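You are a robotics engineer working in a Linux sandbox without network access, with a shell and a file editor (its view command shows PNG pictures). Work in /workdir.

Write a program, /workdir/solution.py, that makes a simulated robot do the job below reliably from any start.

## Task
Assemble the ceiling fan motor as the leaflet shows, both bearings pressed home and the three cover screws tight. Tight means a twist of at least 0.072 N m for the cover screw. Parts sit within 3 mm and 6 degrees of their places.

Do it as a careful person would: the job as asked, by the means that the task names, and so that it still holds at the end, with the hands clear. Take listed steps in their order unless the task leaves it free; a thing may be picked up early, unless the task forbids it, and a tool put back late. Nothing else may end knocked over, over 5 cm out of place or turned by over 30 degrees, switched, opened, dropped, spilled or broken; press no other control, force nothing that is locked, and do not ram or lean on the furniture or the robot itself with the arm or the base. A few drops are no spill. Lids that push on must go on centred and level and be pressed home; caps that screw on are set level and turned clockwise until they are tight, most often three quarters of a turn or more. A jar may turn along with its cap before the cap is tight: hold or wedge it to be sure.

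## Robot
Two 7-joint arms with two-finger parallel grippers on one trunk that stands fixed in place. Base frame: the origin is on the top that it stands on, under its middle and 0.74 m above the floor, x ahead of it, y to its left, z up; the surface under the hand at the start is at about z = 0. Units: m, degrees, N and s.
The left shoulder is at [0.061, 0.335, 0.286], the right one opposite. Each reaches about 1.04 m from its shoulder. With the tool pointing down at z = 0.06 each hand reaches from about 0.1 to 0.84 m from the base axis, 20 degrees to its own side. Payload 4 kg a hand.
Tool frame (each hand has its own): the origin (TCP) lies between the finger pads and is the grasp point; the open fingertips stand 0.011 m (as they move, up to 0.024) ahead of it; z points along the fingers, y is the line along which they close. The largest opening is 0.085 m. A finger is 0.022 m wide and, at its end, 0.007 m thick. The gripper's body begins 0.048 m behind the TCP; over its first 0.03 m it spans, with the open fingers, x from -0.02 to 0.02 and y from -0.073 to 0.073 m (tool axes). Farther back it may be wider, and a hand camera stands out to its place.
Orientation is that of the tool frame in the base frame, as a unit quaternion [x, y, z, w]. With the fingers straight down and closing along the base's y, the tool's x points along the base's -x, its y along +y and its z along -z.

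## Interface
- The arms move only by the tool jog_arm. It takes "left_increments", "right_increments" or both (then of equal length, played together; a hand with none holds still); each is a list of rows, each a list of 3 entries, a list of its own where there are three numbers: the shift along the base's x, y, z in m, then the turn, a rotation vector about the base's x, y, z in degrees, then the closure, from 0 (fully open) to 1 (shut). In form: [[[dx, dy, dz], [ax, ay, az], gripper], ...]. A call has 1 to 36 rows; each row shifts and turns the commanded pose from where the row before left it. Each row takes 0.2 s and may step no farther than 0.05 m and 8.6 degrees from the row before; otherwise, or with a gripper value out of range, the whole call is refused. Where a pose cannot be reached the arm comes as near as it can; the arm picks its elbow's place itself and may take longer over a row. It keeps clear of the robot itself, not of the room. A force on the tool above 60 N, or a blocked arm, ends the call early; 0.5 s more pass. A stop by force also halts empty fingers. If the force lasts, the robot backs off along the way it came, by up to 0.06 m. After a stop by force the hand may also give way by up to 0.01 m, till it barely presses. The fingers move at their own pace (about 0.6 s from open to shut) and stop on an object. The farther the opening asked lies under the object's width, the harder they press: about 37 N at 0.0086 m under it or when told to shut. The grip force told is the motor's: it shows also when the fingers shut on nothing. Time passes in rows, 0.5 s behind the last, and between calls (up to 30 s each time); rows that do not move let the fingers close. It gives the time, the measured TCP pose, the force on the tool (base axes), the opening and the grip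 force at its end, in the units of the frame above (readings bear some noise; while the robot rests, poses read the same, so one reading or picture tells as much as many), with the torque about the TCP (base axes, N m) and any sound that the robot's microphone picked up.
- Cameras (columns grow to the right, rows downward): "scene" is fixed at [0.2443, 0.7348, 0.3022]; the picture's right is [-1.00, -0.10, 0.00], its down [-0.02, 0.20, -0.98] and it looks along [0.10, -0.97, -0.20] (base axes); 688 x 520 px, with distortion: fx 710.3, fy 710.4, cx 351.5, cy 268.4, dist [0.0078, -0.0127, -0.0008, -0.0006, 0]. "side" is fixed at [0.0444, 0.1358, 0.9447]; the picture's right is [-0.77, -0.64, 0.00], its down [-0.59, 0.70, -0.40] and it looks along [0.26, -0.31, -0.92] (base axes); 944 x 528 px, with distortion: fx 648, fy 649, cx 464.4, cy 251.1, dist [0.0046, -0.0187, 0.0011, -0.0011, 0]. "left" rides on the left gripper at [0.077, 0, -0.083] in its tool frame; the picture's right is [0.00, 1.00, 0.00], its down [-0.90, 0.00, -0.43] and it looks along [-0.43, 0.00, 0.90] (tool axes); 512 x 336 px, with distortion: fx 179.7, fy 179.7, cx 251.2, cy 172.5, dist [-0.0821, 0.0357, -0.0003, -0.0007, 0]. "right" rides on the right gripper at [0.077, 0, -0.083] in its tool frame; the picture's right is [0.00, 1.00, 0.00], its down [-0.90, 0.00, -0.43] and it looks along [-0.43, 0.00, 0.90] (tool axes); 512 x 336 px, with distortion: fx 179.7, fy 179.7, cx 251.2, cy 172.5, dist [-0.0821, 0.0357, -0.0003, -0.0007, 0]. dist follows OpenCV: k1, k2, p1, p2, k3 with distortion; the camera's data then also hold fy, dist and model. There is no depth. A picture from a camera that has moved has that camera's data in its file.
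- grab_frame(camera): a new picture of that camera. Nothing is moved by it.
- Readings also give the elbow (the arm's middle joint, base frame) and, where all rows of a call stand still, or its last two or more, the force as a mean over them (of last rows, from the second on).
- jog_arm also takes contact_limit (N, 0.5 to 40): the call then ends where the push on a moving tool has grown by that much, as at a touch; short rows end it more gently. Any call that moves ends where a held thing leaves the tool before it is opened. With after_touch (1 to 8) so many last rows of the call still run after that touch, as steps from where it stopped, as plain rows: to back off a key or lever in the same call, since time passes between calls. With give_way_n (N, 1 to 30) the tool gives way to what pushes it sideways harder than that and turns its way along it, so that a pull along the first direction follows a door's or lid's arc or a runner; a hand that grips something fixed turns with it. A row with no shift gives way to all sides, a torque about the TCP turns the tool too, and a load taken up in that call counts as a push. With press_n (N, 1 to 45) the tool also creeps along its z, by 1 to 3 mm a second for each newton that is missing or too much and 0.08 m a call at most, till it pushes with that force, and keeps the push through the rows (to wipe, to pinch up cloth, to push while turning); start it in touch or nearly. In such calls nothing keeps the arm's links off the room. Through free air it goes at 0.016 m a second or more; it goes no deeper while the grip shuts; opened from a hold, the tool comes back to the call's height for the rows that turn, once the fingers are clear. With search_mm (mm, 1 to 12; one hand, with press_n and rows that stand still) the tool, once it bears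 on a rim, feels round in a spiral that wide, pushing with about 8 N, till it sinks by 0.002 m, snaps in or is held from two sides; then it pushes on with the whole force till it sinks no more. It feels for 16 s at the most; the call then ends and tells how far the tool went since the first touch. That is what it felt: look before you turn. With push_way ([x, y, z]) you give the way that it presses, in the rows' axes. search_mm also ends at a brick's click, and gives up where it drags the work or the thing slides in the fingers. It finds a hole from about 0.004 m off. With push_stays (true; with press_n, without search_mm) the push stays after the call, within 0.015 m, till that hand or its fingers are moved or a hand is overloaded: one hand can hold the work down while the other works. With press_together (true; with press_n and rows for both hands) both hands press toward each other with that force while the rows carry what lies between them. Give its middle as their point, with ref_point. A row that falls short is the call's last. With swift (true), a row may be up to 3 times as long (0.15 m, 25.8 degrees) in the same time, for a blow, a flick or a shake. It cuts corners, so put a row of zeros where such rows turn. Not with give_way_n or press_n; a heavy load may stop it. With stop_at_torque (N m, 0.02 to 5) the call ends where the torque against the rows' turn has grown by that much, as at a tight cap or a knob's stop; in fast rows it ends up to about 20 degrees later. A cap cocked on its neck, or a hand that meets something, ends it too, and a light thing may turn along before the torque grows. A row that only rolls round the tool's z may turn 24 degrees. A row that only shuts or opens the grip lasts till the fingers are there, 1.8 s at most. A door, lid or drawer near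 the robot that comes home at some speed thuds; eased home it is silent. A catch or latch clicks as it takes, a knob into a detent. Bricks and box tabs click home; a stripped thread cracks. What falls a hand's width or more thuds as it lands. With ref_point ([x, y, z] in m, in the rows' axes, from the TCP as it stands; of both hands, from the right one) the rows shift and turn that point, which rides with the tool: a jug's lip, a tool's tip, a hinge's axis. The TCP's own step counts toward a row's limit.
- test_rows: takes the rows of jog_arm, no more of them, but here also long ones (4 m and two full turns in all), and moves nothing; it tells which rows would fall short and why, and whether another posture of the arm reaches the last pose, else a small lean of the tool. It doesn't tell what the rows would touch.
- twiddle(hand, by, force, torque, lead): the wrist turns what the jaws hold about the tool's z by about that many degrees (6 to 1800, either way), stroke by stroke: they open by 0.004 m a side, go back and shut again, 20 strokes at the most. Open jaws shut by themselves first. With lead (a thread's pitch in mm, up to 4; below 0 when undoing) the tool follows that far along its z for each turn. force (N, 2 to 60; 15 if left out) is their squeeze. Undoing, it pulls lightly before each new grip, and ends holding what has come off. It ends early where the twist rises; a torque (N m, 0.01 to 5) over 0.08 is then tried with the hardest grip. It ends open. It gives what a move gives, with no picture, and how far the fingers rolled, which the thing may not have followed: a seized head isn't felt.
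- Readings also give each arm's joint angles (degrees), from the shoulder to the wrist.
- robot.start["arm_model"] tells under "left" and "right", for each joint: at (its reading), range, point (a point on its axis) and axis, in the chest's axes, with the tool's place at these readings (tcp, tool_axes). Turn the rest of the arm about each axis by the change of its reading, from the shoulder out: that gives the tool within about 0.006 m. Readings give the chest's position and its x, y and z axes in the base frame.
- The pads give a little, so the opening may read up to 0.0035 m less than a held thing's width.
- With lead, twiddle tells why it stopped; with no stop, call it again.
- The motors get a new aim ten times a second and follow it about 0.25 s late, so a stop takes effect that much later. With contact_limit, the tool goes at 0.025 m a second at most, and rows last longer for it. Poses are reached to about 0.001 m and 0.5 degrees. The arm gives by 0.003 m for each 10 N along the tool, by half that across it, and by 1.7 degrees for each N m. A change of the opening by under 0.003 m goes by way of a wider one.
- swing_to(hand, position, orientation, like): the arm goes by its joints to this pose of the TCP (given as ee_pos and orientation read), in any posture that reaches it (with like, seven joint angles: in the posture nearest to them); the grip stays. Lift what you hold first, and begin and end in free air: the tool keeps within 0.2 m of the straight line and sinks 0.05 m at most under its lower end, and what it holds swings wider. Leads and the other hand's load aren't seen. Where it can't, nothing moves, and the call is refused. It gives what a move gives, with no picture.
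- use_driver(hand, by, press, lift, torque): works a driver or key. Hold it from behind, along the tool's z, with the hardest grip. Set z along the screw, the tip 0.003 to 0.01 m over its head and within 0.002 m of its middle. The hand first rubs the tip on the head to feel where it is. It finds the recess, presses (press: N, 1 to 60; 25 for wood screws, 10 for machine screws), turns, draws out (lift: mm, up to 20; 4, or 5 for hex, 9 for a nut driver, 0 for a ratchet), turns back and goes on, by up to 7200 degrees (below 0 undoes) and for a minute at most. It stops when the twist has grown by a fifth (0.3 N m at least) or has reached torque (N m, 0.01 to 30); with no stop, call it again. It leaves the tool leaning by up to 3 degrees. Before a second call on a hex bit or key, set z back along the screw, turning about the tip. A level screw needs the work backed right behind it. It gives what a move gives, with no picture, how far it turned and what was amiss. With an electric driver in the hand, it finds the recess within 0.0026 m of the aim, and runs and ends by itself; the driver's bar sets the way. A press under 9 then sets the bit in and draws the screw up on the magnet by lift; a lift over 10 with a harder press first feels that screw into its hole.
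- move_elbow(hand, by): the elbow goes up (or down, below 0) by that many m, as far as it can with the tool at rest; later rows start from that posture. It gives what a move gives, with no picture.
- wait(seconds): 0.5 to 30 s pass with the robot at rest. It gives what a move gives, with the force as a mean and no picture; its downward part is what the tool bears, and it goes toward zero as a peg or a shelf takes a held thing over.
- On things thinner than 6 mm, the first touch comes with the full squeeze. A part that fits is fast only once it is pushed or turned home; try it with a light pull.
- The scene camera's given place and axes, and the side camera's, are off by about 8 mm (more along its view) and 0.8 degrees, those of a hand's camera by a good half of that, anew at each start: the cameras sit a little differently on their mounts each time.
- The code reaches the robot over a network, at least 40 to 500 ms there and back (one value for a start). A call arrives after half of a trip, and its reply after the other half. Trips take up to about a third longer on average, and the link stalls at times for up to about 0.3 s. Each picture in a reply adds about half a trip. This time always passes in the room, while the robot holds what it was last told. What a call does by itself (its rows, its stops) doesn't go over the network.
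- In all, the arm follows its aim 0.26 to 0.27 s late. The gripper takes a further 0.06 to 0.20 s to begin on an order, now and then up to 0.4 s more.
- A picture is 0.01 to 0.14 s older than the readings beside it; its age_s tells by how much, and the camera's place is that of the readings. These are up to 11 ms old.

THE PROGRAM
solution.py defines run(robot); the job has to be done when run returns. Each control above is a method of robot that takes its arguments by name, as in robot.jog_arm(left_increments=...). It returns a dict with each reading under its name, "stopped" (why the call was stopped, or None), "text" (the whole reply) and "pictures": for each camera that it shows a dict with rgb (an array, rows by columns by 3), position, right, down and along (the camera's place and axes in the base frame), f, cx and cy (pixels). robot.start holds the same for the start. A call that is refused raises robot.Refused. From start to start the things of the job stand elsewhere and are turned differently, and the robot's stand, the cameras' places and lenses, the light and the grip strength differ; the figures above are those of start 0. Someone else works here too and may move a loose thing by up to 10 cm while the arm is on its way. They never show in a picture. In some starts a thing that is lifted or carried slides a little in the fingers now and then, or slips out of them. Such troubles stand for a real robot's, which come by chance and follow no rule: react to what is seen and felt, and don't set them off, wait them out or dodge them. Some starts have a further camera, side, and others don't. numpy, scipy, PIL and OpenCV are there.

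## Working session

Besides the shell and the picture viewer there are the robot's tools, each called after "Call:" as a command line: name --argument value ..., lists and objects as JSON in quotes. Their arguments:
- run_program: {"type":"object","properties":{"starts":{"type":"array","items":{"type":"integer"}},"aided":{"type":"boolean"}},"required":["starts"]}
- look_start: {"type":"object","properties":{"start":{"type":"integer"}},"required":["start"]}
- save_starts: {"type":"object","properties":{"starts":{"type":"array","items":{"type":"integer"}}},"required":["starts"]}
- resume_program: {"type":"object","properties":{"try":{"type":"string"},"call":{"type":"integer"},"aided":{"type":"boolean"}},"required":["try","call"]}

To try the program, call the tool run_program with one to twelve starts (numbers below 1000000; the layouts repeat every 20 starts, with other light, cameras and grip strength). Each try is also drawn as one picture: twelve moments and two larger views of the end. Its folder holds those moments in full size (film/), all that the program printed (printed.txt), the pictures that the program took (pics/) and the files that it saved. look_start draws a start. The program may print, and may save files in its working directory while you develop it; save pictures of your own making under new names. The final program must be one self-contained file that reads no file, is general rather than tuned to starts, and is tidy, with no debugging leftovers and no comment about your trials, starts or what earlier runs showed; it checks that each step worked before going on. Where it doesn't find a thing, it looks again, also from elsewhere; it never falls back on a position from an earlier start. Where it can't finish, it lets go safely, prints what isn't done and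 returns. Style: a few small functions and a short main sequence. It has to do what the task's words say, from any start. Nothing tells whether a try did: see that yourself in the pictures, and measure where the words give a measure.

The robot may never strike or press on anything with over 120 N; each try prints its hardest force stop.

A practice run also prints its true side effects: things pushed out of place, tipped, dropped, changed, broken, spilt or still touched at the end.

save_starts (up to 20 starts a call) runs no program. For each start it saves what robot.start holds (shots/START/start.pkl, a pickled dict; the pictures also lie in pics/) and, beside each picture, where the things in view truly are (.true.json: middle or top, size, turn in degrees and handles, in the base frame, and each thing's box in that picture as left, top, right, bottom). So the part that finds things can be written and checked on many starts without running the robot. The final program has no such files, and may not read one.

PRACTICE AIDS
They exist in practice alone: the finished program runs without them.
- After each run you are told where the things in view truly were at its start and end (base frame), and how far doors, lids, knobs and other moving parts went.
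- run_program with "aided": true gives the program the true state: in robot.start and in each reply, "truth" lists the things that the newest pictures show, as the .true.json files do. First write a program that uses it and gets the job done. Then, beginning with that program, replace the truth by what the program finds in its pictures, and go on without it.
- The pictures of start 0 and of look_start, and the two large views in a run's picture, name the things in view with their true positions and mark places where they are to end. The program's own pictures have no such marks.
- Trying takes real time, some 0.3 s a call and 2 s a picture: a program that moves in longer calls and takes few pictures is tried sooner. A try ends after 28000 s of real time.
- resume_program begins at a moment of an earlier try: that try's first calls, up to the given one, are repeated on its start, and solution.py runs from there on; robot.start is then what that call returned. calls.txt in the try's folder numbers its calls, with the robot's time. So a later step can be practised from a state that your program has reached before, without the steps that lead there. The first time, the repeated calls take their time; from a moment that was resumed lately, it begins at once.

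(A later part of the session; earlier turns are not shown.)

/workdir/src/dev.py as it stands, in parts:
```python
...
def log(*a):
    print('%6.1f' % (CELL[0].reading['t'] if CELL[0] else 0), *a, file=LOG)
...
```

Call:
run_program --starts '[0,1,2,3,5,7,8,12,14,26,31,35]' --aided true

```text
start 0: the program ran to its end; ended at 524 s after 323 calls; force stops 0; side effects: none; picture: runs/027_start0/film.png
truly, at the start (base frame, m): rotor ring middle [0.251, -0.306, 0.009], turned 102.0 degrees; wound stator middle [0.43, -0.264, 0.061], turned -81.0 degrees; upper motor cover middle [0.415, 0.145, 0.021], turned -70.0 degrees; grey dust seal middle [0.231, -0.133, 0.005], turned 180.0 degrees; small black bearing middle [0.201, 0.006, 0.005], turned 68.0 degrees; large red bearing middle [0.187, 0.086, 0.006], turned 75.0 degrees; cover screw middle [0.505, -0.035, 0.041], turned -90.0 degrees; cover screw middle [0.505, -0.065, 0.041], turned -90.0 degrees; cover screw middle [0.505, -0.095, 0.041], turned -90.0 degrees; yellow screwdriver middle [0.505, -0.128, 0.083], turned -90.0 degrees; stator block middle [0.43, -0.264, 0.008], turned -81.0 degrees; ceiling fan motor leaflet middle [0.637, -0.08, 0.133], turned -90.0 degrees; lower motor cover middle [0.36, -0.08, 0.018], turned -90.0 degrees; yellow sleeve middle [0.32, 0.31, 0.03], turned -90.0 degrees; black sleeve middle [0.32, 0.35, 0.03], turned -90.0 degrees; shielded bearing middle [0.44, 0.4, 0.005], turned -90.0 degrees
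truly, at the end (base frame, m): rotor ring middle [0.251, -0.306, 0.009], turned 102.0 degrees; wound stator middle [0.43, -0.264, 0.061], turned -81.0 degrees; upper motor cover middle [0.36, -0.079, 0.057], turned -90.0 degrees; grey dust seal middle [0.231, -0.133, 0.005], turned 180.0 degrees; small black bearing middle [0.201, 0.006, 0.005], turned 68.0 degrees; large red bearing middle [0.187, 0.086, 0.006], turned 75.0 degrees; cover screw middle [0.489, 0.133, 0.003], turned 43.0 degrees; cover screw middle [0.505, -0.065, 0.041], turned -90.0 degrees; cover screw middle [0.505, -0.095, 0.041], turned -90.0 degrees; yellow screwdriver middle [0.505, -0.128, 0.083], turned -90.0 degrees; stator block middle [0.43, -0.264, 0.008], turned -81.0 degrees; ceiling fan motor leaflet middle [0.637, -0.08, 0.133], turned -90.0 degrees; large stator middle [0.36, 0.57, 0.061], turned -90.0 degrees; lower motor cover middle [0.36, -0.08, 0.018], turned -90.0 degrees
0 Trouble no pose of the hand reaches it
0 Trouble no pose of the hand reaches it
0 Trouble the fingers did not get the stray screw

start 1: the program ran to its end; ended at 369 s after 205 calls; force stops 0; side effects: none; picture: runs/027_start1/film.png
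truly, at the start (base frame, m): rotor ring middle [0.204, -0.28, 0.009], turned 20.0 degrees; wound stator middle [0.448, -0.332, 0.061], turned -109.0 degrees; upper motor cover middle [0.419, 0.141, 0.021], turned -74.0 degrees; grey dust seal middle [0.465, -0.225, 0.005], turned -128.0 degrees; small black bearing middle [0.24, 0.102, 0.005], turned -173.0 degrees; large red bearing middle [0.204, -0.091, 0.006], turned -160.0 degrees; cover screw middle [0.505, -0.035, 0.041], turned -90.0 degrees; cover screw middle [0.505, -0.065, 0.041], turned -90.0 degrees; cover screw middle [0.505, -0.095, 0.041], turned -90.0 degrees; yellow screwdriver middle [0.505, -0.128, 0.083], turned -90.0 degrees; yellow sleeve middle [0.32, 0.31, 0.03], turned -90.0 degrees; lower motor cover middle [0.36, -0.08, 0.018], turned -90.0 degrees; stator block middle [0.448, -0.332, 0.008], turned -109.0 degrees; black sleeve middle [0.32, 0.35, 0.03], turned -90.0 degrees; ceiling fan motor leaflet middle [0.637, -0.08, 0.133], turned -90.0 degrees; red sleeve middle [0.32, 0.39, 0.03], turned -90.0 degrees
truly, at the end (base frame, m): rotor ring middle [0.204, -0.28, 0.009], turned 20.0 degrees; wound stator middle [0.448, -0.332, 0.061], turned -109.0 degrees; upper motor cover middle [0.36, -0.079, 0.057], turned -90.0 degrees; grey dust seal middle [0.465, -0.225, 0.005], turned -128.0 degrees; small black bearing middle [0.24, 0.102, 0.005], turned -173.0 degrees; large red bearing middle [0.204, -0.091, 0.006], turned -160.0 degrees; cover screw middle [0.504, -0.031, 0.048], turned -89.0 degrees; cover screw middle [0.505, -0.065, 0.041], turned -90.0 degrees; cover screw middle [0.505, -0.095, 0.041], turned -90.0 degrees; yellow screwdriver middle [0.505, -0.128, 0.083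], turned -90.0 degrees; stator block middle [0.448, -0.332, 0.008], turned -109.0 degrees; ceiling fan motor leaflet middle [0.637, -0.08, 0.133], turned -90.0 degrees; large stator middle [0.36, 0.57, 0.061], turned -90.0 degrees; lower motor cover middle [0.36, -0.08, 0.018], turned -90.0 degrees
0 Trouble the fingers did not get the stray screw
0 Trouble the fingers did not get the stray screw
0 Trouble the fingers did not get the stray screw

start 2: the program ran to its end; ended at 576 s after 364 calls; force stops 0; side effects: none; picture: runs/027_start2/film.png
truly, at the start (base frame, m): rotor ring middle [0.187, -0.592, 0.009], turned 164.0 degrees; wound stator middle [0.459, -0.609, 0.056], turned -86.0 degrees; upper motor cover middle [0.423, -0.142, 0.021], turned -79.0 degrees; grey dust seal middle [0.151, -0.381, 0.005], turned 120.0 degrees; small black bearing middle [0.288, -0.184, 0.005], turned 179.0 degrees; large red bearing middle [0.208, -0.23, 0.006], turned -36.0 degrees; cover screw middle [0.505, -0.335, 0.041], turned -90.0 degrees; cover screw middle [0.505, -0.365, 0.041], turned -90.0 degrees; cover screw middle [0.505, -0.395, 0.041], turned -90.0 degrees; yellow screwdriver middle [0.505, -0.428, 0.083], turned -90.0 degrees; yellow sleeve middle [0.32, 0.01, 0.03], turned -90.0 degrees; black sleeve middle [0.32, 0.05, 0.03], turned -90.0 degrees; shielded bearing middle [0.44, 0.1, 0.005], turned -90.0 degrees; red sleeve middle [0.32, 0.09, 0.03], turned -90.0 degrees; sleeve rack middle [0.32, 0.07, 0.014], turned -90.0 degrees; lower motor cover middle [0.36, -0.38, 0.018], turned -90.0 degrees
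truly, at the end (base frame, m): rotor ring middle [0.187, -0.592, 0.009], turned 164.0 degrees; wound stator middle [0.459, -0.609, 0.056], turned -86.0 degrees; upper motor cover middle [0.361, -0.379, 0.057], turned -91.0 degrees; grey dust seal middle [0.151, -0.381, 0.005], turned 120.0 degrees; small black bearing middle [0.288, -0.184, 0.005], turned 179.0 degrees; large red bearing middle [0.208, -0.23, 0.006], turned -36.0 degrees; cover screw middle [0.504, -0.329, 0.043], turned 132.0 degrees; cover screw middle [0.505, -0.365, 0.041], turned -90.0 degrees; cover screw middle [0.505, -0.395, 0.041], turned -90.0 degrees; yellow screwdriver middle [0.505, -0.428, 0.083], turned -90.0 degrees; ceiling fan motor leaflet middle [0.637, -0.38, 0.133], turned -90.0 degrees; lower motor cover middle [0.36, -0.379, 0.018], turned -91.0 degrees; stator block middle [0.473, -0.518, 0.008], turned -91.0 degrees
0 Trouble no pose of the hand reaches it
0 Trouble no pose of the hand reaches it
0 Trouble no pose of the hand reaches it

start 3: the program ran to its end; ended at 507 s after 305 calls; force stops 0; side effects: none; picture: runs/027_start3/film.png
truly, at the start (base frame, m): rotor ring middle [0.57, -0.62, 0.009], turned 57.0 degrees; wound stator middle [0.703, -0.347, 0.056], turned -118.0 degrees; upper motor cover middle [0.375, -0.161, 0.021], turned 57.0 degrees; grey dust seal middle [0.591, -0.449, 0.005], turned -77.0 degrees; small black bearing middle [0.345, -0.43, 0.005], turned 101.0 degrees; large red bearing middle [0.439, -0.487, 0.006], turned -173.0 degrees; cover screw middle [0.594, -0.162, 0.041], turned -45.0 degrees; cover screw middle [0.615, -0.184, 0.041], turned -45.0 degrees; cover screw middle [0.636, -0.205,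 0.041], turned -45.0 degrees; lower motor cover middle [0.523, -0.297, 0.018], turned -45.0 degrees; ceiling fan motor leaflet middle [0.708, -0.094, 0.133], turned -45.0 degrees; yellow screwdriver middle [0.66, -0.228, 0.083], turned -45.0 degrees; yellow sleeve middle [0.219, -0.049, 0.03], turned -45.0 degrees; black sleeve middle [0.191, -0.021, 0.03], turned -45.0 degrees; shielded bearing middle [0.24, 0.099, 0.005], turned -45.0 degrees; red sleeve middle [0.163, 0.007, 0.03], turned -45.0 degrees
truly, at the end (base frame, m): rotor ring middle [0.57, -0.62, 0.009], turned 57.0 degrees; wound stator middle [0.703, -0.347, 0.056], turned -118.0 degrees; upper motor cover middle [0.524, -0.295, 0.057], turned 75.0 degrees; grey dust seal middle [0.591, -0.449, 0.005], turned -77.0 degrees; small black bearing middle [0.345, -0.43, 0.005], turned 101.0 degrees; large red bearing middle [0.439, -0.487, 0.006], turned -173.0 degrees; cover screw middle [0.383, -0.166, 0.004], turned 150.0 degrees; cover screw middle [0.615, -0.184, 0.041], turned -45.0 degrees; cover screw middle [0.636, -0.205, 0.041], turned -45.0 degrees; yellow screwdriver middle [0.66, -0.228, 0.083], turned -45.0 degrees; lower motor cover middle [0.523, -0.297, 0.018], turned -45.0 degrees; stator leaflet middle [0.257, 0.356, 0.133], turned -45.0 degrees; ceiling fan motor leaflet middle [0.708, -0.094, 0.133], turned -45.0 degrees; shielded bearing middle [0.24, 0.099, 0.005], turned -45.0 degrees
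trouble the fingers missed the screw
0 Trouble no pose of the hand reaches it
0 Trouble the fingers did not get the stray screw
0 Trouble the fingers did not get the stray screw

start 5: the program ran to its end; ended at 1277 s after 720 calls; force stops 0; side effects: none; picture: runs/027_start5/film.png
truly, at the start (base frame, m): rotor ring middle [0.218, -0.261, 0.009], turned -85.0 degrees; wound stator middle [0.445, -0.372, 0.056], turned 68.0 degrees; upper motor cover middle [0.287, 0.138, 0.021], turned 106.0 degrees; grey dust seal middle [0.435, -0.21, 0.005], turned -154.0 degrees; small black bearing middle [0.125, -0.057, 0.005], turned 20.0 degrees; large red bearing middle [0.212, -0.011, 0.006], turned 86.0 degrees; cover screw middle [0.505, -0.035, 0.041], turned -90.0 degrees; cover screw middle [0.505, -0.065, 0.041], turned -90.0 degrees; cover screw middle [0.505, -0.095, 0.041], turned -90.0 degrees; yellow screwdriver middle [0.505, -0.128, 0.083], turned -90.0 degrees; stator block middle [0.454, -0.292, 0.008], turned -94.0 degrees; yellow sleeve middle [0.32, 0.31, 0.03], turned -90.0 degrees; ceiling fan motor leaflet middle [0.637, -0.08, 0.133], turned -90.0 degrees; lower motor cover middle [0.36, -0.08, 0.018], turned -90.0 degrees; black sleeve middle [0.32, 0.35, 0.03], turned -90.0 degrees; red sleeve middle [0.32, 0.39, 0.03], turned -90.0 degrees
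truly, at the end (base frame, m): rotor ring middle [0.218, -0.261, 0.009], turned -85.0 degrees; wound stator middle [0.445, -0.372, 0.056], turned 68.0 degrees; upper motor cover middle [0.361, -0.079, 0.057], turned 30.0 degrees; grey dust seal middle [0.435, -0.21, 0.005], turned -154.0 degrees; small black bearing middle [0.125, -0.057, 0.005], turned 20.0 degrees; large red bearing middle [0.212, -0.011, 0.006], turned 86.0 degrees; cover screw middle [0.287, -0.08, 0.043], turned 66.0 degrees; cover screw middle [0.398, -0.144, 0.043], turned -42.0 degrees; cover screw middle [0.398, -0.016, 0.043], turned -100.0 degrees; lower motor cover middle [0.361, -0.08, 0.018], turned -90.0 degrees; yellow screwdriver middle [0.507, -0.128, 0.082], turned -90.0 degrees; ceiling fan motor leaflet middle [0.637, -0.08, 0.133], turned -90.0 degrees; stator block middle [0.454, -0.292, 0.008], turned -94.0 degrees; yellow sleeve middle [0.32, 0.31, 0.03], turned -90.0 degrees; large stator middle [0.36, 0.57, 0.061], turned -90.0 degrees; black sleeve middle [0.32, 0.35, 0.03], turned -90.0 degrees
0 Trouble no pose of the hand reaches it
0 ok 642.3
1 ok 957.0
2 ok 1276.0

start 7: the program ran to its end; ended at 564 s after 335 calls; force stops 0; side effects: none; picture: runs/027_start7/film.png
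truly, at the start (base frame, m): rotor ring middle [0.172, -0.599, 0.009], turned -20.0 degrees; wound stator middle [0.437, -0.606, 0.061], turned -104.0 degrees; upper motor cover middle [0.363, -0.123, 0.021], turned -84.0 degrees; grey dust seal middle [0.178, -0.37, 0.005], turned -19.0 degrees; small black bearing middle [0.191, -0.255, 0.005], turned 157.0 degrees; large red bearing middle [0.181, -0.124, 0.006], turned 11.0 degrees; cover screw middle [0.505, -0.335, 0.041], turned -90.0 degrees; cover screw middle [0.505, -0.365, 0.041], turned -90.0 degrees; cover screw middle [0.505, -0.395, 0.041], turned -90.0 degrees; yellow screwdriver middle [0.505, -0.428, 0.083], turned -90.0 degrees; stator block middle [0.437, -0.606, 0.008], turned -104.0 degrees; lower motor cover middle [0.36, -0.38, 0.018], turned -90.0 degrees; ceiling fan motor leaflet middle [0.637, -0.38, 0.133], turned -90.0 degrees; yellow sleeve middle [0.32, 0.01, 0.03], turned -90.0 degrees; black sleeve middle [0.32, 0.05, 0.03], turned -90.0 degrees; red sleeve middle [0.32, 0.09, 0.03], turned -90.0 degrees
truly, at the end (base frame, m): rotor ring middle [0.172, -0.599, 0.009], turned -20.0 degrees; wound stator middle [0.437, -0.606, 0.061], turned -104.0 degrees; upper motor cover middle [0.361, -0.38, 0.057], turned -91.0 degrees; grey dust seal middle [0.178, -0.37, 0.005], turned -19.0 degrees; small black bearing middle [0.191, -0.255, 0.005], turned 157.0 degrees; large red bearing middle [0.181, -0.124, 0.006], turned 11.0 degrees; cover screw middle [0.362, -0.189, 0.003], turned -160.0 degrees; cover screw middle [0.505, -0.365, 0.041], turned -90.0 degrees; cover screw middle [0.505, -0.395, 0.041], turned -90.0 degrees; yellow screwdriver middle [0.505, -0.428, 0.083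], turned -90.0 degrees; ceiling fan motor leaflet middle [0.637, -0.38, 0.133], turned -90.0 degrees; lower motor cover middle [0.36, -0.38, 0.018], turned -90.0 degrees; stator block middle [0.437, -0.606, 0.008], turned -104.0 degrees
0 Trouble no pose of the hand reaches it
0 Trouble no pose of the hand reaches it
0 Trouble no pose of the hand reaches it

start 8: the program ran to its end; ended at 487 s after 294 calls; force stops 1, the hardest at 60 N; side effects: none; picture: runs/027_start8/film.png
truly, at the start (base frame, m): rotor ring middle [0.163, -0.57, 0.009], turned 28.0 degrees; wound stator middle [0.415, -0.609, 0.056], turned 65.0 degrees; upper motor cover middle [0.411, -0.178, 0.021], turned 81.0 degrees; grey dust seal middle [0.133, -0.398, 0.005], turned 57.0 degrees; small black bearing middle [0.251, -0.238, 0.005], turned -26.0 degrees; large red bearing middle [0.174, -0.312, 0.006], turned 140.0 degrees; cover screw middle [0.505, -0.335, 0.041], turned -90.0 degrees; cover screw middle [0.505, -0.365, 0.041], turned -90.0 degrees; cover screw middle [0.505, -0.395, 0.041], turned -90.0 degrees; yellow screwdriver middle [0.505, -0.428, 0.083], turned -90.0 degrees; stator block middle [0.471, -0.532, 0.008], turned -107.0 degrees; ceiling fan motor leaflet middle [0.637, -0.38, 0.133], turned -90.0 degrees; lower motor cover middle [0.36, -0.38, 0.018], turned -90.0 degrees; yellow sleeve middle [0.32, 0.01, 0.03], turned -90.0 degrees; black sleeve middle [0.32, 0.05, 0.03], turned -90.0 degrees; red sleeve middle [0.32, 0.09, 0.03], turned -90.0 degrees
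truly, at the end (base frame, m): rotor ring middle [0.163, -0.57, 0.009], turned 28.0 degrees; wound stator middle [0.415, -0.609, 0.056], turned 65.0 degrees; upper motor cover middle [0.361, -0.38, 0.057], turned 30.0 degrees; grey dust seal middle [0.133, -0.398, 0.005], turned 57.0 degrees; small black bearing middle [0.251, -0.238, 0.005], turned -26.0 degrees; large red bearing middle [0.174, -0.312, 0.006], turned 140.0 degrees; cover screw middle [0.503, -0.337, 0.048], turned -44.0 degrees; cover screw middle [0.505, -0.365, 0.041], turned -90.0 degrees; cover screw middle [0.505, -0.395, 0.041], turned -90.0 degrees; yellow screwdriver middle [0.502, -0.432, 0.082], turned -90.0 degrees; ceiling fan motor leaflet middle [0.637, -0.38, 0.133], turned -90.0 degrees; lower motor cover middle [0.36, -0.38, 0.018], turned -90.0 degrees; stator block middle [0.471, -0.532, 0.008], turned -107.0 degrees
0 Trouble no pose of the hand reaches it
0 Trouble the fingers did not get the stray screw
0 Trouble stopped in row 25 (right hand): the force on the tool passed its limit at 60 N (the readings are from after the stop); the commanded pose is now the measured one

start 12: the program ran to its end; ended at 632 s after 387 calls; force stops 0; side effects: none; picture: runs/027_start12/film.png
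truly, at the start (base frame, m): rotor ring middle [0.236, -0.296, 0.009], turned -176.0 degrees; wound stator middle [0.412, -0.309, 0.056], turned 176.0 degrees; upper motor cover middle [0.367, 0.162, 0.021], turned -178.0 degrees; grey dust seal middle [0.139, -0.133, 0.005], turned 1.0 degrees; small black bearing middle [0.187, 0.049, 0.005], turned 10.0 degrees; large red bearing middle [0.121, 0.116, 0.006], turned 130.0 degrees; cover screw middle [0.505, -0.035, 0.041], turned -90.0 degrees; cover screw middle [0.505, -0.065, 0.041], turned -90.0 degrees; cover screw middle [0.505, -0.095, 0.041], turned -90.0 degrees; yellow screwdriver middle [0.505, -0.128, 0.083], turned -90.0 degrees; stator block middle [0.47, -0.272, 0.008], turned -116.0 degrees; ceiling fan motor leaflet middle [0.637, -0.08, 0.133], turned -90.0 degrees; lower motor cover middle [0.36, -0.08, 0.018], turned -90.0 degrees; yellow sleeve middle [0.32, 0.31, 0.03], turned -90.0 degrees; black sleeve middle [0.32, 0.35, 0.03], turned -90.0 degrees; red sleeve middle [0.32, 0.39, 0.03], turned -90.0 degrees
truly, at the end (base frame, m): rotor ring middle [0.236, -0.296, 0.009], turned -176.0 degrees; wound stator middle [0.412, -0.309, 0.056], turned 176.0 degrees; upper motor cover middle [0.359, -0.08, 0.057], turned 150.0 degrees; grey dust seal middle [0.139, -0.133, 0.005], turned 1.0 degrees; small black bearing middle [0.187, 0.049, 0.005], turned 10.0 degrees; large red bearing middle [0.121, 0.116, 0.006], turned 130.0 degrees; cover screw middle [0.286, -0.08, 0.043], turned 18.0 degrees; cover screw middle [0.457, -0.088, 0.008], turned -139.0 degrees; cover screw middle [0.505, -0.095, 0.041], turned -90.0 degrees; yellow screwdriver middle [0.505, -0.128, 0.083], turned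 -90.0 degrees; stator block middle [0.47, -0.272, 0.008], turned -116.0 degrees; ceiling fan motor leaflet middle [0.637, -0.08, 0.133], turned -90.0 degrees; large stator middle [0.36, 0.57, 0.061], turned -90.0 degrees; lower motor cover middle [0.36, -0.08, 0.018], turned -90.0 degrees
0 ok 457.0
1 Trouble the fingers did not get the stray screw
1 Trouble the fingers did not get the stray screw
1 Trouble the fingers did not get the stray screw

start 14: the program ran to its end; ended at 436 s after 279 calls; force stops 0; side effects: none; picture: runs/027_start14/film.png
truly, at the start (base frame, m): rotor ring middle [0.508, -0.631, 0.009], turned 58.0 degrees; wound stator middle [0.813, -0.442, 0.056], turned 110.0 degrees; upper motor cover middle [0.393, -0.111, 0.021], turned -33.0 degrees; grey dust seal middle [0.554, -0.433, 0.005], turned 126.0 degrees; small black bearing middle [0.391, -0.402, 0.005], turned -70.0 degrees; large red bearing middle [0.201, -0.241, 0.006], turned 157.0 degrees; yellow sleeve middle [0.219, -0.049, 0.03], turned -45.0 degrees; black sleeve middle [0.191, -0.021, 0.03], turned -45.0 degrees; red sleeve middle [0.163, 0.007, 0.03], turned -45.0 degrees; sleeve rack middle [0.177, -0.007, 0.014], turned -45.0 degrees; yellow screwdriver middle [0.66, -0.228, 0.083], turned -45.0 degrees; shielded bearing middle [0.24, 0.099, 0.005], turned -45.0 degrees; blue sleeve middle [0.134, 0.035, 0.03], turned -45.0 degrees; lower motor cover middle [0.523, -0.297, 0.018], turned -45.0 degrees; ceiling fan motor leaflet middle [0.719, -0.101, 0.133], turned -45.0 degrees
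truly, at the end (base frame, m): rotor ring middle [0.508, -0.631, 0.009], turned 58.0 degrees; wound stator middle [0.813, -0.442, 0.056], turned 110.0 degrees; upper motor cover middle [0.524, -0.297, 0.057], turned -45.0 degrees; grey dust seal middle [0.554, -0.433, 0.005], turned 126.0 degrees; small black bearing middle [0.391, -0.402, 0.005], turned -70.0 degrees; large red bearing middle [0.201, -0.241, 0.006], turned 157.0 degrees; cover screw middle [0.591, -0.162, 0.048], turned -179.0 degrees; cover screw middle [0.615, -0.184, 0.041], turned -45.0 degrees; cover screw middle [0.636, -0.205, 0.041], turned -45.0 degrees; yellow screwdriver middle [0.661, -0.234, 0.082], turned -45.0 degrees; lower motor cover middle [0.523, -0.297, 0.018], turned -45.0 degrees; stator leaflet middle [0.257, 0.356, 0.133], turned -45.0 degrees; ceiling fan motor leaflet middle [0.724, -0.097, 0.133], turned -45.0 degrees; shielded bearing middle [0.24, 0.099, 0.005], turned -45.0 degrees
[cover] Trouble: the upper cover has moved
0 Trouble no pose of the hand reaches it
0 Trouble the fingers did not get the stray screw
0 Trouble the fingers did not get the stray screw

start 26: the program ran to its end; ended at 1358 s after 751 calls; force stops 0; side effects: none; picture: runs/027_start26/film.png
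truly, at the start (base frame, m): rotor ring middle [0.518, -0.592, 0.009], turned -89.0 degrees; wound stator middle [0.765, -0.431, 0.056], turned 93.0 degrees; upper motor cover middle [0.409, -0.138, 0.021], turned -137.0 degrees; grey dust seal middle [0.375, -0.49, 0.005], turned -91.0 degrees; small black bearing middle [0.212, -0.141, 0.005], turned 47.0 degrees; large red bearing middle [0.276, -0.241, 0.006], turned -9.0 degrees; cover screw middle [0.594, -0.163, 0.041], turned -45.0 degrees; cover screw middle [0.615, -0.184, 0.041], turned -45.0 degrees; cover screw middle [0.636, -0.205, 0.041], turned -45.0 degrees; ceiling fan motor leaflet middle [0.715, -0.098, 0.133], turned -44.0 degrees; yellow screwdriver middle [0.66, -0.228, 0.083], turned -45.0 degrees; yellow sleeve middle [0.219, -0.049, 0.03], turned -45.0 degrees; lower motor cover middle [0.523, -0.297, 0.018], turned -45.0 degrees; black sleeve middle [0.191, -0.021, 0.03], turned -45.0 degrees; shielded bearing middle [0.24, 0.099, 0.005], turned -45.0 degrees; red sleeve middle [0.163, 0.007, 0.03], turned -45.0 degrees
truly, at the end (base frame, m): rotor ring middle [0.518, -0.592, 0.009], turned -89.0 degrees; wound stator middle [0.765, -0.431, 0.056], turned 93.0 degrees; upper motor cover middle [0.525, -0.297, 0.057], turned -165.0 degrees; grey dust seal middle [0.375, -0.49, 0.005], turned -91.0 degrees; small black bearing middle [0.212, -0.141, 0.005], turned 47.0 degrees; large red bearing middle [0.276, -0.241, 0.006], turned -9.0 degrees; cover screw middle [0.472, -0.35, 0.043], turned -157.0 degrees; cover screw middle [0.62, -0.187, 0.043], turned 34.0 degrees; cover screw middle [0.636, -0.206, 0.041], turned -43.0 degrees; yellow screwdriver middle [0.66, -0.228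, 0.083], turned -45.0 degrees; lower motor cover middle [0.523, -0.297, 0.018], turned -44.0 degrees; stator leaflet middle [0.257, 0.356, 0.133], turned -45.0 degrees; stator block middle [0.714, -0.366, 0.008], turned -44.0 degrees; ceiling fan motor leaflet middle [0.715, -0.098, 0.133], turned -44.0 degrees; shielded bearing middle [0.24, 0.099, 0.005], turned -45.0 degrees
0 Trouble no pose of the hand reaches it
0 Trouble no pose of the hand reaches it
0 ok 810.3
1 Trouble no pose of the hand reaches it
1 Trouble the fingers did not get the stray screw
1 Trouble the screw does not go in

start 31: the program ran to its end; ended at 390 s after 210 calls; force stops 0; side effects: none; picture: runs/027_start31/film.png
truly, at the start (base frame, m): rotor ring middle [0.292, -0.305, 0.009], turned 112.0 degrees; wound stator middle [0.456, -0.262, 0.061], turned -92.0 degrees; upper motor cover middle [0.412, 0.154, 0.021], turned -76.0 degrees; grey dust seal middle [0.113, -0.046, 0.005], turned 50.0 degrees; small black bearing middle [0.226, -0.124, 0.005], turned 115.0 degrees; large red bearing middle [0.222, 0.155, 0.006], turned 47.0 degrees; cover screw middle [0.505, -0.035, 0.041], turned -90.0 degrees; cover screw middle [0.505, -0.065, 0.041], turned -90.0 degrees; cover screw middle [0.505, -0.095, 0.041], turned -90.0 degrees; yellow screwdriver middle [0.505, -0.128, 0.083], turned -90.0 degrees; ceiling fan motor leaflet middle [0.637, -0.08, 0.133], turned -90.0 degrees; lower motor cover middle [0.36, -0.08, 0.018], turned -90.0 degrees; stator block middle [0.456, -0.262, 0.008], turned -92.0 degrees; yellow sleeve middle [0.32, 0.31, 0.03], turned -90.0 degrees; black sleeve middle [0.32, 0.35, 0.03], turned -90.0 degrees; red sleeve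 middle [0.32, 0.39, 0.03], turned -90.0 degrees
truly, at the end (base frame, m): rotor ring middle [0.292, -0.305, 0.009], turned 112.0 degrees; wound stator middle [0.456, -0.262, 0.061], turned -92.0 degrees; upper motor cover middle [0.36, -0.08, 0.057], turned -90.0 degrees; grey dust seal middle [0.113, -0.046, 0.005], turned 50.0 degrees; small black bearing middle [0.226, -0.124, 0.005], turned 115.0 degrees; large red bearing middle [0.222, 0.155, 0.006], turned 47.0 degrees; cover screw middle [0.505, -0.031, 0.048], turned -86.0 degrees; cover screw middle [0.505, -0.065, 0.041], turned -90.0 degrees; cover screw middle [0.505, -0.095, 0.041], turned -90.0 degrees; yellow screwdriver middle [0.505, -0.128, 0.083], turned -90.0 degrees; stator block middle [0.456, -0.262, 0.008], turned -92.0 degrees; ceiling fan motor leaflet middle [0.637, -0.08, 0.133], turned -90.0 degrees; large stator middle [0.36, 0.57, 0.061], turned -90.0 degrees; lower motor cover middle [0.36, -0.08, 0.018], turned -90.0 degrees
0 Trouble the fingers did not get the stray screw
0 Trouble the fingers did not get the stray screw
0 Trouble the fingers did not get the stray screw

start 35: the program ran to its end; ended at 928 s after 630 calls; force stops 0; side effects: none; picture: runs/027_start35/film.png
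truly, at the start (base frame, m): rotor ring middle [0.235, -0.284, 0.009], turned -172.0 degrees; wound stator middle [0.443, -0.253, 0.056], turned 64.0 degrees; upper motor cover middle [0.424, 0.14, 0.021], turned 80.0 degrees; grey dust seal middle [0.236, -0.144, 0.005], turned -82.0 degrees; small black bearing middle [0.16, -0.044, 0.005], turned -39.0 degrees; large red bearing middle [0.256, 0.087, 0.006], turned -117.0 degrees; cover screw middle [0.505, -0.035, 0.041], turned -90.0 degrees; cover screw middle [0.505, -0.065, 0.041], turned -90.0 degrees; cover screw middle [0.505, -0.095, 0.041], turned -90.0 degrees; yellow screwdriver middle [0.505, -0.128, 0.083], turned -90.0 degrees; ceiling fan motor leaflet middle [0.638, -0.086, 0.133], turned -92.0 degrees; stator block middle [0.467, -0.32, 0.008], turned -92.0 degrees; lower motor cover middle [0.36, -0.08, 0.018], turned -90.0 degrees; yellow sleeve middle [0.32, 0.31, 0.03], turned -90.0 degrees
truly, at the end (base frame, m): rotor ring middle [0.235, -0.284, 0.009], turned -172.0 degrees; wound stator middle [0.443, -0.253, 0.056], turned 64.0 degrees; upper motor cover middle [0.358, -0.081, 0.057], turned 29.0 degrees; grey dust seal middle [0.236, -0.144, 0.005], turned -82.0 degrees; small black bearing middle [0.16, -0.044, 0.005], turned -39.0 degrees; large red bearing middle [0.256, 0.087, 0.006], turned -117.0 degrees; cover screw middle [0.285, -0.08, 0.043], turned -165.0 degrees; cover screw middle [0.499, -0.066, 0.048], turned -19.0 degrees; cover screw middle [0.505, -0.095, 0.041], turned -90.0 degrees; yellow screwdriver middle [0.505, -0.128, 0.083], turned -90.0 degrees; stator block middle [0.467, -0.32, 0.008], turned -92.0 degrees; ceiling fan motor leaflet middle [0.638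, -0.086, 0.133], turned -92.0 degrees; large stator middle [0.36, 0.57, 0.061], turned -90.0 degrees; lower motor cover middle [0.359, -0.081, 0.018], turned -91.0 degrees
0 ok 436.1
1 Trouble no pose of the hand reaches it
1 Trouble no pose of the hand reaches it
1 Trouble the screw does not go in
```

```bash
cd /workdir && cat > rs.sh <<'EOF'
#!/bin/bash
# rs.sh run start [range]: rescue summary
sed -n '/DROP/,$p' runs/$1_start$2/log.txt | grep -E "^ *[0-9.]+ (DROP|find_stray|grab|lay_down|fit_lying|recover_screw|check_screw|spot_near|close_on TR|>>>|set_down|   sunk|#[0-9]+ .*(thud|left the tool|blocked|grab/|swing))" | grep -v "grab_frame" | sed 's/array//g; s/  */ /g; s/ T \[[^]]*\]//; s/sunk: foot \[[^ ]* *[^ ]* *[^ ]* \([0-9.]*\) *\] F.*/~\1/' | awk '{ if ($2 ~ /^~/) {printf "%s ", $2} else print }' | cut -c1-200 | sed -n "${3:-1,60}p"
EOF
for s in 0 1 7 ; do echo "== $s"; ./rs.sh 027 $s 1,30; done
```

```text
== 0
 209.5 DROP [-26, 22, 145]
 224.9 find_stray [-120, 83, 0] [([-121, 82, 4], 78), ([145, 11, 41], 0), ([145, -18, 41], 0)]
 245.0 grab w 0.0092 roll -61 tilt 0 [(([ 1.1, -0.5, 20.9]), 81)]
 264.3 lay_down heading -10 tilt 59
 269.0 fit_lying off [-0.4 3.2] heading 0 true [(([-0.5, -0.7, 4. ]), 78)]
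 287.3 grab w 0.0086 roll -53 tilt 59 [(([-5.6, 0.8, 26.2]), 83)]
 290.6 recover_screw TROUBLE no pose of the hand reaches it w 0.0086
 290.6 >>> 0 Trouble no pose of the hand reaches it
~0.0347  303.4 set_down screw
 335.2 find_stray [145, 43, 41] [([146, 41, 41], 0), ([145, 11, 41], 0), ([145, -18, 41], 0)]
 352.1 grab w 0.0088 roll 26 tilt 7 [(([-4.1, 0.6, 24.6]), 1)]
 376.9 lay_down heading -10 tilt 59
 381.8 fit_lying off [-7.2 2.4] heading 352 true [(([-0.6, -1.1, 4. ]), 78)]
 401.6 grab w 0.0092 roll -61 tilt 60 [(([-5.7, 0.4, 26.4]), 78)]
 405.1 recover_screw TROUBLE no pose of the hand reaches it w 0.0092
 405.1 >>> 0 Trouble no pose of the hand reaches it
~0.0392  417.2 set_down screw
 448.3 find_stray [144, 44, 41] [([144, 43, 48], 0), ([145, 11, 41], 0), ([145, -18, 41], 0)]
 466.9 grab w 0.0085 roll 10 tilt 8 [(([-2.7, 0.6, 17.8]), 1)]
 489.6 lay_down heading -10 tilt 59
 494.8 fit_lying off [-14. 0.8] heading 0 true [(([-0.9, -0.3, 3. ]), 78)]
 511.0 grab TROUBLE the fingers did not get the stray screw w 0.0001
 511.0 recover_screw TROUBLE the fingers did not get the stray screw w 0.0001
 511.0 >>> 0 Trouble the fingers did not get the stray screw
== 1
 242.9 DROP [144, 45, 112]
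 262.0 find_stray [164, 76, 0] [([145, 45, 48], 0), ([145, 11, 41], 0), ([145, -18, 41], 0)]
 276.6 grab TROUBLE the fingers did not get the stray screw w 0.0001
 276.6 recover_screw TROUBLE the fingers did not get the stray screw w 0.0001
 276.6 >>> 0 Trouble the fingers did not get the stray screw
 302.7 find_stray [164, 76, 0] [([145, 45, 48], 0), ([145, 11, 41], 0), ([145, -18, 41], 0)]
 317.1 grab TROUBLE the fingers did not get the stray screw w 0.0
 317.1 recover_screw TROUBLE the fingers did not get the stray screw w 0.0
 317.1 >>> 0 Trouble the fingers did not get the stray screw
 344.4 find_stray [164, 76, 0] [([145, 45, 48], 0), ([145, 11, 41], 0), ([145, -18, 41], 0)]
 359.2 grab TROUBLE the fingers did not get the stray screw w 0.0
 359.2 recover_screw TROUBLE the fingers did not get the stray screw w 0.0
 359.2 >>> 0 Trouble the fingers did not get the stray screw
== 7
 228.9 DROP [45, 18, 145]
 245.8 find_stray [100, 29, 0] [([101, 35, 4], 78), ([144, 11, 41], 0), ([143, -18, 41], 0)]
 265.2 grab w 0.0094 roll 17 tilt 7 [(([-1.5, -1.3, 22.5]), 74)]
 290.2 lay_down heading -36 tilt 59
 294.4 fit_lying off [0.4 4.8] heading 344 true [(([-0.6, -0.3, 4. ]), 78)]
 311.8 grab w 0.0089 roll -42 tilt 0 [(([ 5.9, 0.7, 19.7]), 82)]
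 322.6 lay_down heading -36 tilt 0
 327.0 fit_lying off [0.8 0.4] heading 324 true [(([-0.1, -0. , 4. ]), 78)]
 327.0 grab TROUBLE no pose of the hand reaches it w 0.0296
 327.0 recover_screw TROUBLE no pose of the hand reaches it w 0.0296
 327.0 >>> 0 Trouble no pose of the hand reaches it
 351.7 find_stray [8, 187, 0] [([9, 186, 4], 78), ([144, 11, 41], 0), ([143, -18, 41], 0)]
 371.4 grab w 0.0173 roll 35 tilt 0 [(([-1.2, 0.5, 20.9]), 78)]
 396.6 lay_down heading -36 tilt 59
 400.7 fit_lying off [-5.2 5.2] heading 252 true [(([-0.5, -0.7, 4. ]), 78)]
 417.2 grab w 0.0088 roll 45 tilt 0 [(([-6.5, -0.2, 20.2]), 81)]
 429.5 lay_down heading 143 tilt 0
 434.4 fit_lying off [-0.4 0.8] heading 320 true [(([-0.6, -1.1, 4. ]), 78)]
 453.9 grab w 0.0088 roll -68 tilt 59 [(([-5.1, 0.2, 26.9]), 80)]
 457.7 recover_screw TROUBLE no pose of the hand reaches it w 0.0088
 457.7 >>> 0 Trouble no pose of the hand reaches it
~0.0344  469.9 set_down screw
 504.8 find_stray [143, 41, 41] [([144, 41, 41], 0), ([144, 11, 41], 0), ([143, -18, 41], 0)]
 526.6 grab w 0.0086 roll -45 tilt 7 [(([ 3.8, -0.1, 24.6]), 2)]
 549.5 lay_down heading -36 tilt 59
 554.0 fit_lying off [-5.6 2.8] heading 328 true [(([0.1, 0.2, 3. ]), 78)]
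 554.0 grab TROUBLE no pose of the hand reaches it w 0.0294
 554.0 recover_screw TROUBLE no pose of the hand reaches it w 0.0294
 554.0 >>> 0 Trouble no pose of the hand reaches it
```

```bash
cd /workdir && grep -n -i "swing\|elbow\|refus" runs/027_start0/calls.txt | cut -c1-260 | head -20; awk '$0 ~ /28[6-9]\.|290\./' runs/027_start0/calls.txt | cut -c1-200 | head -20; head -3 runs/027_start0/calls.txt | cut -c1-200
```

```text
3:3 14.6 s swing_to
169:169 264.3 s swing_to
186:186 290.6 s move_elbow
204:204 320.5 s swing_to
233:233 376.9 s swing_to
252:252 405.1 s move_elbow
270:270 433.4 s swing_to
301:301 489.6 s swing_to
321:321 523.5 s swing_to
183 287.3 s jog_arm
184 287.4 s grab_frame
185 289.6 s jog_arm
186 290.6 s move_elbow
187 290.7 s test_rows
1 5.8 s jog_arm
2 6.9 s jog_arm
3 14.6 s swing_to
```

```bash
cd /workdir && for s in 3 8 12 14 26 35; do echo "== $s"; ./rs.sh 027 $s 1,32 | grep -v "lay_down\|recover_screw TR\|spot_near"; done | cut -c1-170
```

```text
== 3
 211.2 DROP [143, 42, 170]
 228.9 find_stray [142, 46, 41] [([143, 46, 41], 0), ([143, 16, 41], 0), ([143, -13, 41], 0)]
 250.1 grab w 0.0088 roll -2 tilt 0 [(([-0.1, -0.7, 19.5]), 0)]
 279.9 fit_lying off [-7.2 2.4] heading 328 true [(([ 0.6, -0.5, 4. ]), 78)]
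 299.8 grab w 0.0087 roll -62 tilt 59 [(([-1.7, -0.7, 25.5]), 84)]
 303.4 >>> 0 Trouble no pose of the hand reaches it
~0.0374  313.4 set_down screw
 344.4 find_stray [152, 42, 41] [([149, 43, 43], 72), ([143, 16, 41], 0), ([143, -13, 41], 0)]
 363.9 grab w 0.0097 roll 56 tilt 7 [(([-6. , -1.5, 18.3]), 67)]
 393.9 fit_lying off [-2. -7.6] heading 92 true [(([-0.4, -0.5, 3. ]), 78)]
 408.6 grab TROUBLE the fingers did not get the stray screw w 0.0001
 408.6 >>> 0 Trouble the fingers did not get the stray screw
 432.6 find_stray [21, 274, 0] [([24, 280, 4], 78), ([143, 16, 41], 0), ([143, -13, 41], 0)]
 453.6 grab w 0.0163 roll -25 tilt 0 [(([-0.5, -1.4, 16.6]), 83)]
 480.8 fit_lying off [-4. -0.8] heading 56 true [(([ 0.1, -0.3, 3. ]), 78)]
 495.9 #299 move/grab/lay_out contac=5 [0.3799, -0.1696, 0.0534] F [0.1, -0.7, 0.1] w 0.0 row 8: the held thing left the tool {}
 498.3 grab TROUBLE the fingers did not get the stray screw w 0.0
 498.3 >>> 0 Trouble the fingers did not get the stray screw
== 8
 220.0 DROP [-73, 1, 79]
 235.2 find_stray [-120, -5, 0] [([-117, -2, 4], 78), ([144, 13, 41], 0), ([144, -16, 41], 0)]
 255.9 grab w 0.0089 roll 2 tilt 15 [(([ 9.4, -0.4, 19.1]), 79)]
 285.3 fit_lying off [-3.2 2. ] heading None true [(([0.5, 1.1, 8. ]), 180)]
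 303.6 grab w 0.0090 roll -7 tilt 0 [(([ 1.2, -0.9, 16.6]), 180)]
 332.5 fit_lying off [-8.8 4.8] heading 140 true [(([-0.3, 0.5, 3. ]), 78)]
 349.6 grab w 0.0086 roll -62 tilt 0 [(([-6.8, -1.2, 20.4]), 83)]
 369.9 fit_lying off [ 0.4 -2.4] heading 320 true [(([0.4, 1.3, 3. ]), 78)]
 387.6 grab w 0.0087 roll -63 tilt 60 [(([-6.2, -1.1, 25.6]), 80)]
 391.2 >>> 0 Trouble no pose of the hand reaches it
~0.0389  402.3 set_down screw
 435.1 find_stray [179, 5, 0] [([143, 41, 48], 0), ([144, 13, 41], 0), ([144, -16, 41], 0)]
 447.7 grab TROUBLE the fingers did not get the stray screw w 0.0002
 447.7 >>> 0 Trouble the fingers did not get the stray screw
 470.5 find_stray [189, -46, 0] [([143, 41, 48], 0), ([144, 13, 41], 0), ([144, -16, 41], 0)]
 470.5 #288 travel/grab/lay_out [0.5529, -0.4233, 0.1396] F [0.3, 1.3, 2.4] w 0.0299 row 25: the force on the tool passed its limit at 60 N (the readings are from after t
 478.4 grab TROUBLE stopped in row 25 (right hand): the force on the tool passed its limit at 60 N (the readings are from after the stop); the commanded pose is now the m
 478.4 >>> 0 Trouble stopped in row 25 (right hand): the force on the tool passed its limit at 60 N (the readings are from after the stop); the commanded pose is now the 
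== 12
 231.0 DROP [22, 36, 144]
 247.9 find_stray [74, 135, 0] [([70, 135, 4], 78), ([145, 12, 41], 0), ([144, -17, 41], 0)]
 267.9 grab w 0.0091 roll -1 tilt 0 [(([-4.9, 1.1, 20.4]), 83)]
 295.4 fit_lying off [7.6 2.8] heading 192 true [(([-0.2, -0.4, 3. ]), 78)]
 312.8 grab w 0.0087 roll -42 tilt 0 [(([-6.4, 0.2, 20.4]), 78)]
 333.1 fit_lying off [1.2 0. ] heading 356 true [(([-1.5, -0.4, 3. ]), 78)]
 354.3 grab w 0.0088 roll -60 tilt 59 [(([-6.3, 0.3, 26.8]), 78)]
~0.0346  398.3 recover_screw done
 457.0 check_screw err [-0.4 0.2 0. ] tilt 0.0/0 [([0.286, -0.08, 0.043], 0)]
 457.0 >>> 0 ok 457.0
 496.6 #306 rest/fingers/release [0.4613, -0.0859, 0.1667] F [-0.5, 0.4, 0.0] w 0.0138 {'heard': 'thud'}
 503.3 DROP [97, -10, 130]
 519.5 find_stray [95, -13, 22] [([-74, 1, 43], 0), ([96, -9, 8], 0), ([144, -17, 41], 0)]
 537.3 grab TROUBLE the fingers did not get the stray screw w 0.0
 537.3 >>> 1 Trouble the fingers did not get the stray screw
 561.5 find_stray [95, -13, 22] [([-74, 1, 43], 0), ([96, -9, 8], 0), ([144, -17, 41], 0)]
 579.6 grab TROUBLE the fingers did not get the stray screw w 0.0002
 579.6 >>> 1 Trouble the fingers did not get the stray screw
 604.5 find_stray [95, -13, 22] [([-74, 1, 43], 0), ([96, -9, 8], 0), ([144, -17, 41], 0)]
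 622.5 grab TROUBLE the fingers did not get the stray screw w 0.0
 622.5 >>> 1 Trouble the fingers did not get the stray screw
== 14
 216.5 DROP [145, 45, 52]
 233.7 find_stray [133, 43, 41] [([139, 45, 43], 72), ([144, 14, 41], 0), ([144, -15, 41], 0)]
 255.1 grab w 0.0093 roll -1 tilt 8 [(([ 1.9, -2.8, 23.6]), 69)]
 284.2 fit_lying off [1.2 2.4] heading 0 true [(([0. , 0.6, 4. ]), 78)]
 300.8 grab w 0.0088 roll -26 tilt 0 [(([ 6.6, 0.5, 20.8]), 78)]
 316.1 fit_lying off [-0.4 0. ] heading 324 true [(([0.7, 0.5, 4. ]), 78)]
 335.4 grab w 0.0089 roll -64 tilt 60 [(([-4.9, -0.6, 25.8]), 81)]
 339.0 >>> 0 Trouble no pose of the hand reaches it
~0.0396  349.5 set_down screw
 379.0 find_stray [183, 9, 0] [([143, 46, 48], 0), ([144, 14, 41], 0), ([144, -15, 41], 0)]
 390.7 grab TROUBLE the fingers did not get the stray screw w 0.0003
 390.7 >>> 0 Trouble the fingers did not get the stray screw
 413.4 find_stray [187, 6, 0] [([143, 46, 48], 0), ([144, 14, 41], 0), ([144, -15, 41], 0)]
 427.1 grab TROUBLE the fingers did not get the stray screw w 0.0
 427.1 >>> 0 Trouble the fingers did not get the stray screw
== 26
 248.7 DROP [144, 40, 57]
 268.4 find_stray [148, 28, 41] [([147, 34, 43], 73), ([143, 9, 41], 0), ([142, -19, 41], 0)]
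 295.0 grab w 0.0096 roll -62 tilt 22 [(([-12.9, 2.2, 20. ]), 75)]
 321.0 fit_lying off [-0.4 2. ] heading 172 true [(([0., 0., 3.]), 78)]
 341.4 grab w 0.0089 roll -36 tilt 0 [(([-5.1, 0.8, 20.5]), 78)]
 364.3 fit_lying off [2. 0.] heading 328 true [(([-0.2, -0. , 3. ]), 78)]
 387.5 grab w 0.0087 roll -62 tilt 59 [(([-5.5, 0.3, 27. ]), 78)]
 393.0 >>> 0 Trouble no pose of the hand reaches it
~0.0347  406.8 set_down screw
 439.9 find_stray [145, 39, 41] [([145, 41, 41], 0), ([143, 9, 41], 0), ([142, -19, 41], 0)]
 463.6 grab w 0.0090 roll 72 tilt 14 [(([-5.5, -0.1, 25.1]), 1)]
 498.4 fit_lying off [-8.8 6.4] heading 324 true [(([-0.2, -0.1, 4. ]), 78)]
 517.6 grab w 0.0091 roll -67 tilt 60 [(([-5. , 0.4, 26.8]), 78)]
 522.4 >>> 0 Trouble no pose of the hand reaches it
~0.0398  534.9 set_down screw
 568.4 find_stray [147, 39, 41] [([145, 39, 41], 0), ([143, 9, 41], 0), ([142, -19, 41], 0)]
 593.5 grab w 0.0093 roll -32 tilt 8 [(([ 1.8, 1.5, 25.7]), 6)]
 622.8 fit_lying off [-5.2 3.2] heading 324 true [(([0.2, 0.1, 3. ]), 78)]
 645.1 grab w 0.0087 roll -67 tilt 60 [(([-5.5, 0.4, 27. ]), 77)]
~0.0403 ~0.0402 ~0.0404 ~0.0405 ~0.0403 ~0.0401 ~0.0404 ~0.0346  747.0 recover_screw done
 810.3 check_screw err [-0.1 1. 0. ] tilt 0.0/0 [([0.472, -0.35, 0.043], 0)]
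 810.3 >>> 0 ok 810.3
 854.0 DROP [142, 11, 52]
== 35
 198.3 DROP [145, 49, 111]
 215.9 find_stray [150, 56, 41] [([145, 49, 48], 0), ([145, 15, 41], 0), ([145, -14, 41], 0)]
 234.1 grab w 0.0090 roll 25 tilt 7 [(([-6., 0., 18.]), 5)]
 259.9 fit_lying off [-12.4 2. ] heading None true [(([4.2, 0.1, 3. ]), 78)]
 275.2 grab w 0.0088 roll -6 tilt 0 [(([ 1.9, 0.9, 20.6]), 84)]
 300.5 fit_lying off [0.4 1.6] heading 352 true [(([-0.5, 0.4, 3. ]), 78)]
 319.1 grab w 0.0088 roll -60 tilt 60 [(([-4.5, 0.1, 27.1]), 82)]
~0.0396 ~0.0399 ~0.0397 ~0.0398 ~0.0397 ~0.0347  386.9 recover_screw done
 436.1 check_screw err [-0.3 0.5 0. ] tilt 0.0/0 [([0.285, -0.081, 0.043], 0)]
 436.1 >>> 0 ok 436.1
 480.4 DROP [36, -65, 78]
 493.3 find_stray [35, -63, 42] [([-74, 0, 43], 0), ([35, -65, 43], 9), ([145, -14, 41], 0)]
 514.3 grab w 0.0086 roll -89 tilt 22 [(([-7.4, -0.9, 25.5]), 1)]
 539.6 fit_lying off [-11.2 1.6] heading 0 true [(([ 0.1, -1.4, 3. ]), 78)]
 558.4 grab w 0.0094 roll -52 tilt 59 [(([-5.2, 0.3, 27.6]), 80)]
 561.8 >>> 1 Trouble no pose of the hand reaches it
~0.0403  574.6 set_down screw
 607.0 find_stray [153, 16, 41] [([-74, 0, 43], 0), ([150, 15, 43], 71), ([145, -14, 41], 0)]
 624.1 grab w 0.0098 roll 29 tilt 7 [(([ 1.6, -2.3, 23.8]), 52)]
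 649.8 fit_lying off [-8.4 -2.4] heading 36 true [(([0.4, 0.1, 3. ]), 78)]
 665.6 grab w 0.0087 roll -15 tilt 0 [(([ 6.1, 0.1, 20.6]), 81)]
 681.1 fit_lying off [-0.8 0.4] heading 348 true [(([ 0.8, -0. , 3. ]), 78)]
 699.3 grab w 0.0089 roll -64 tilt 59 [(([-5.8, -1. , 27.3]), 78)]
```

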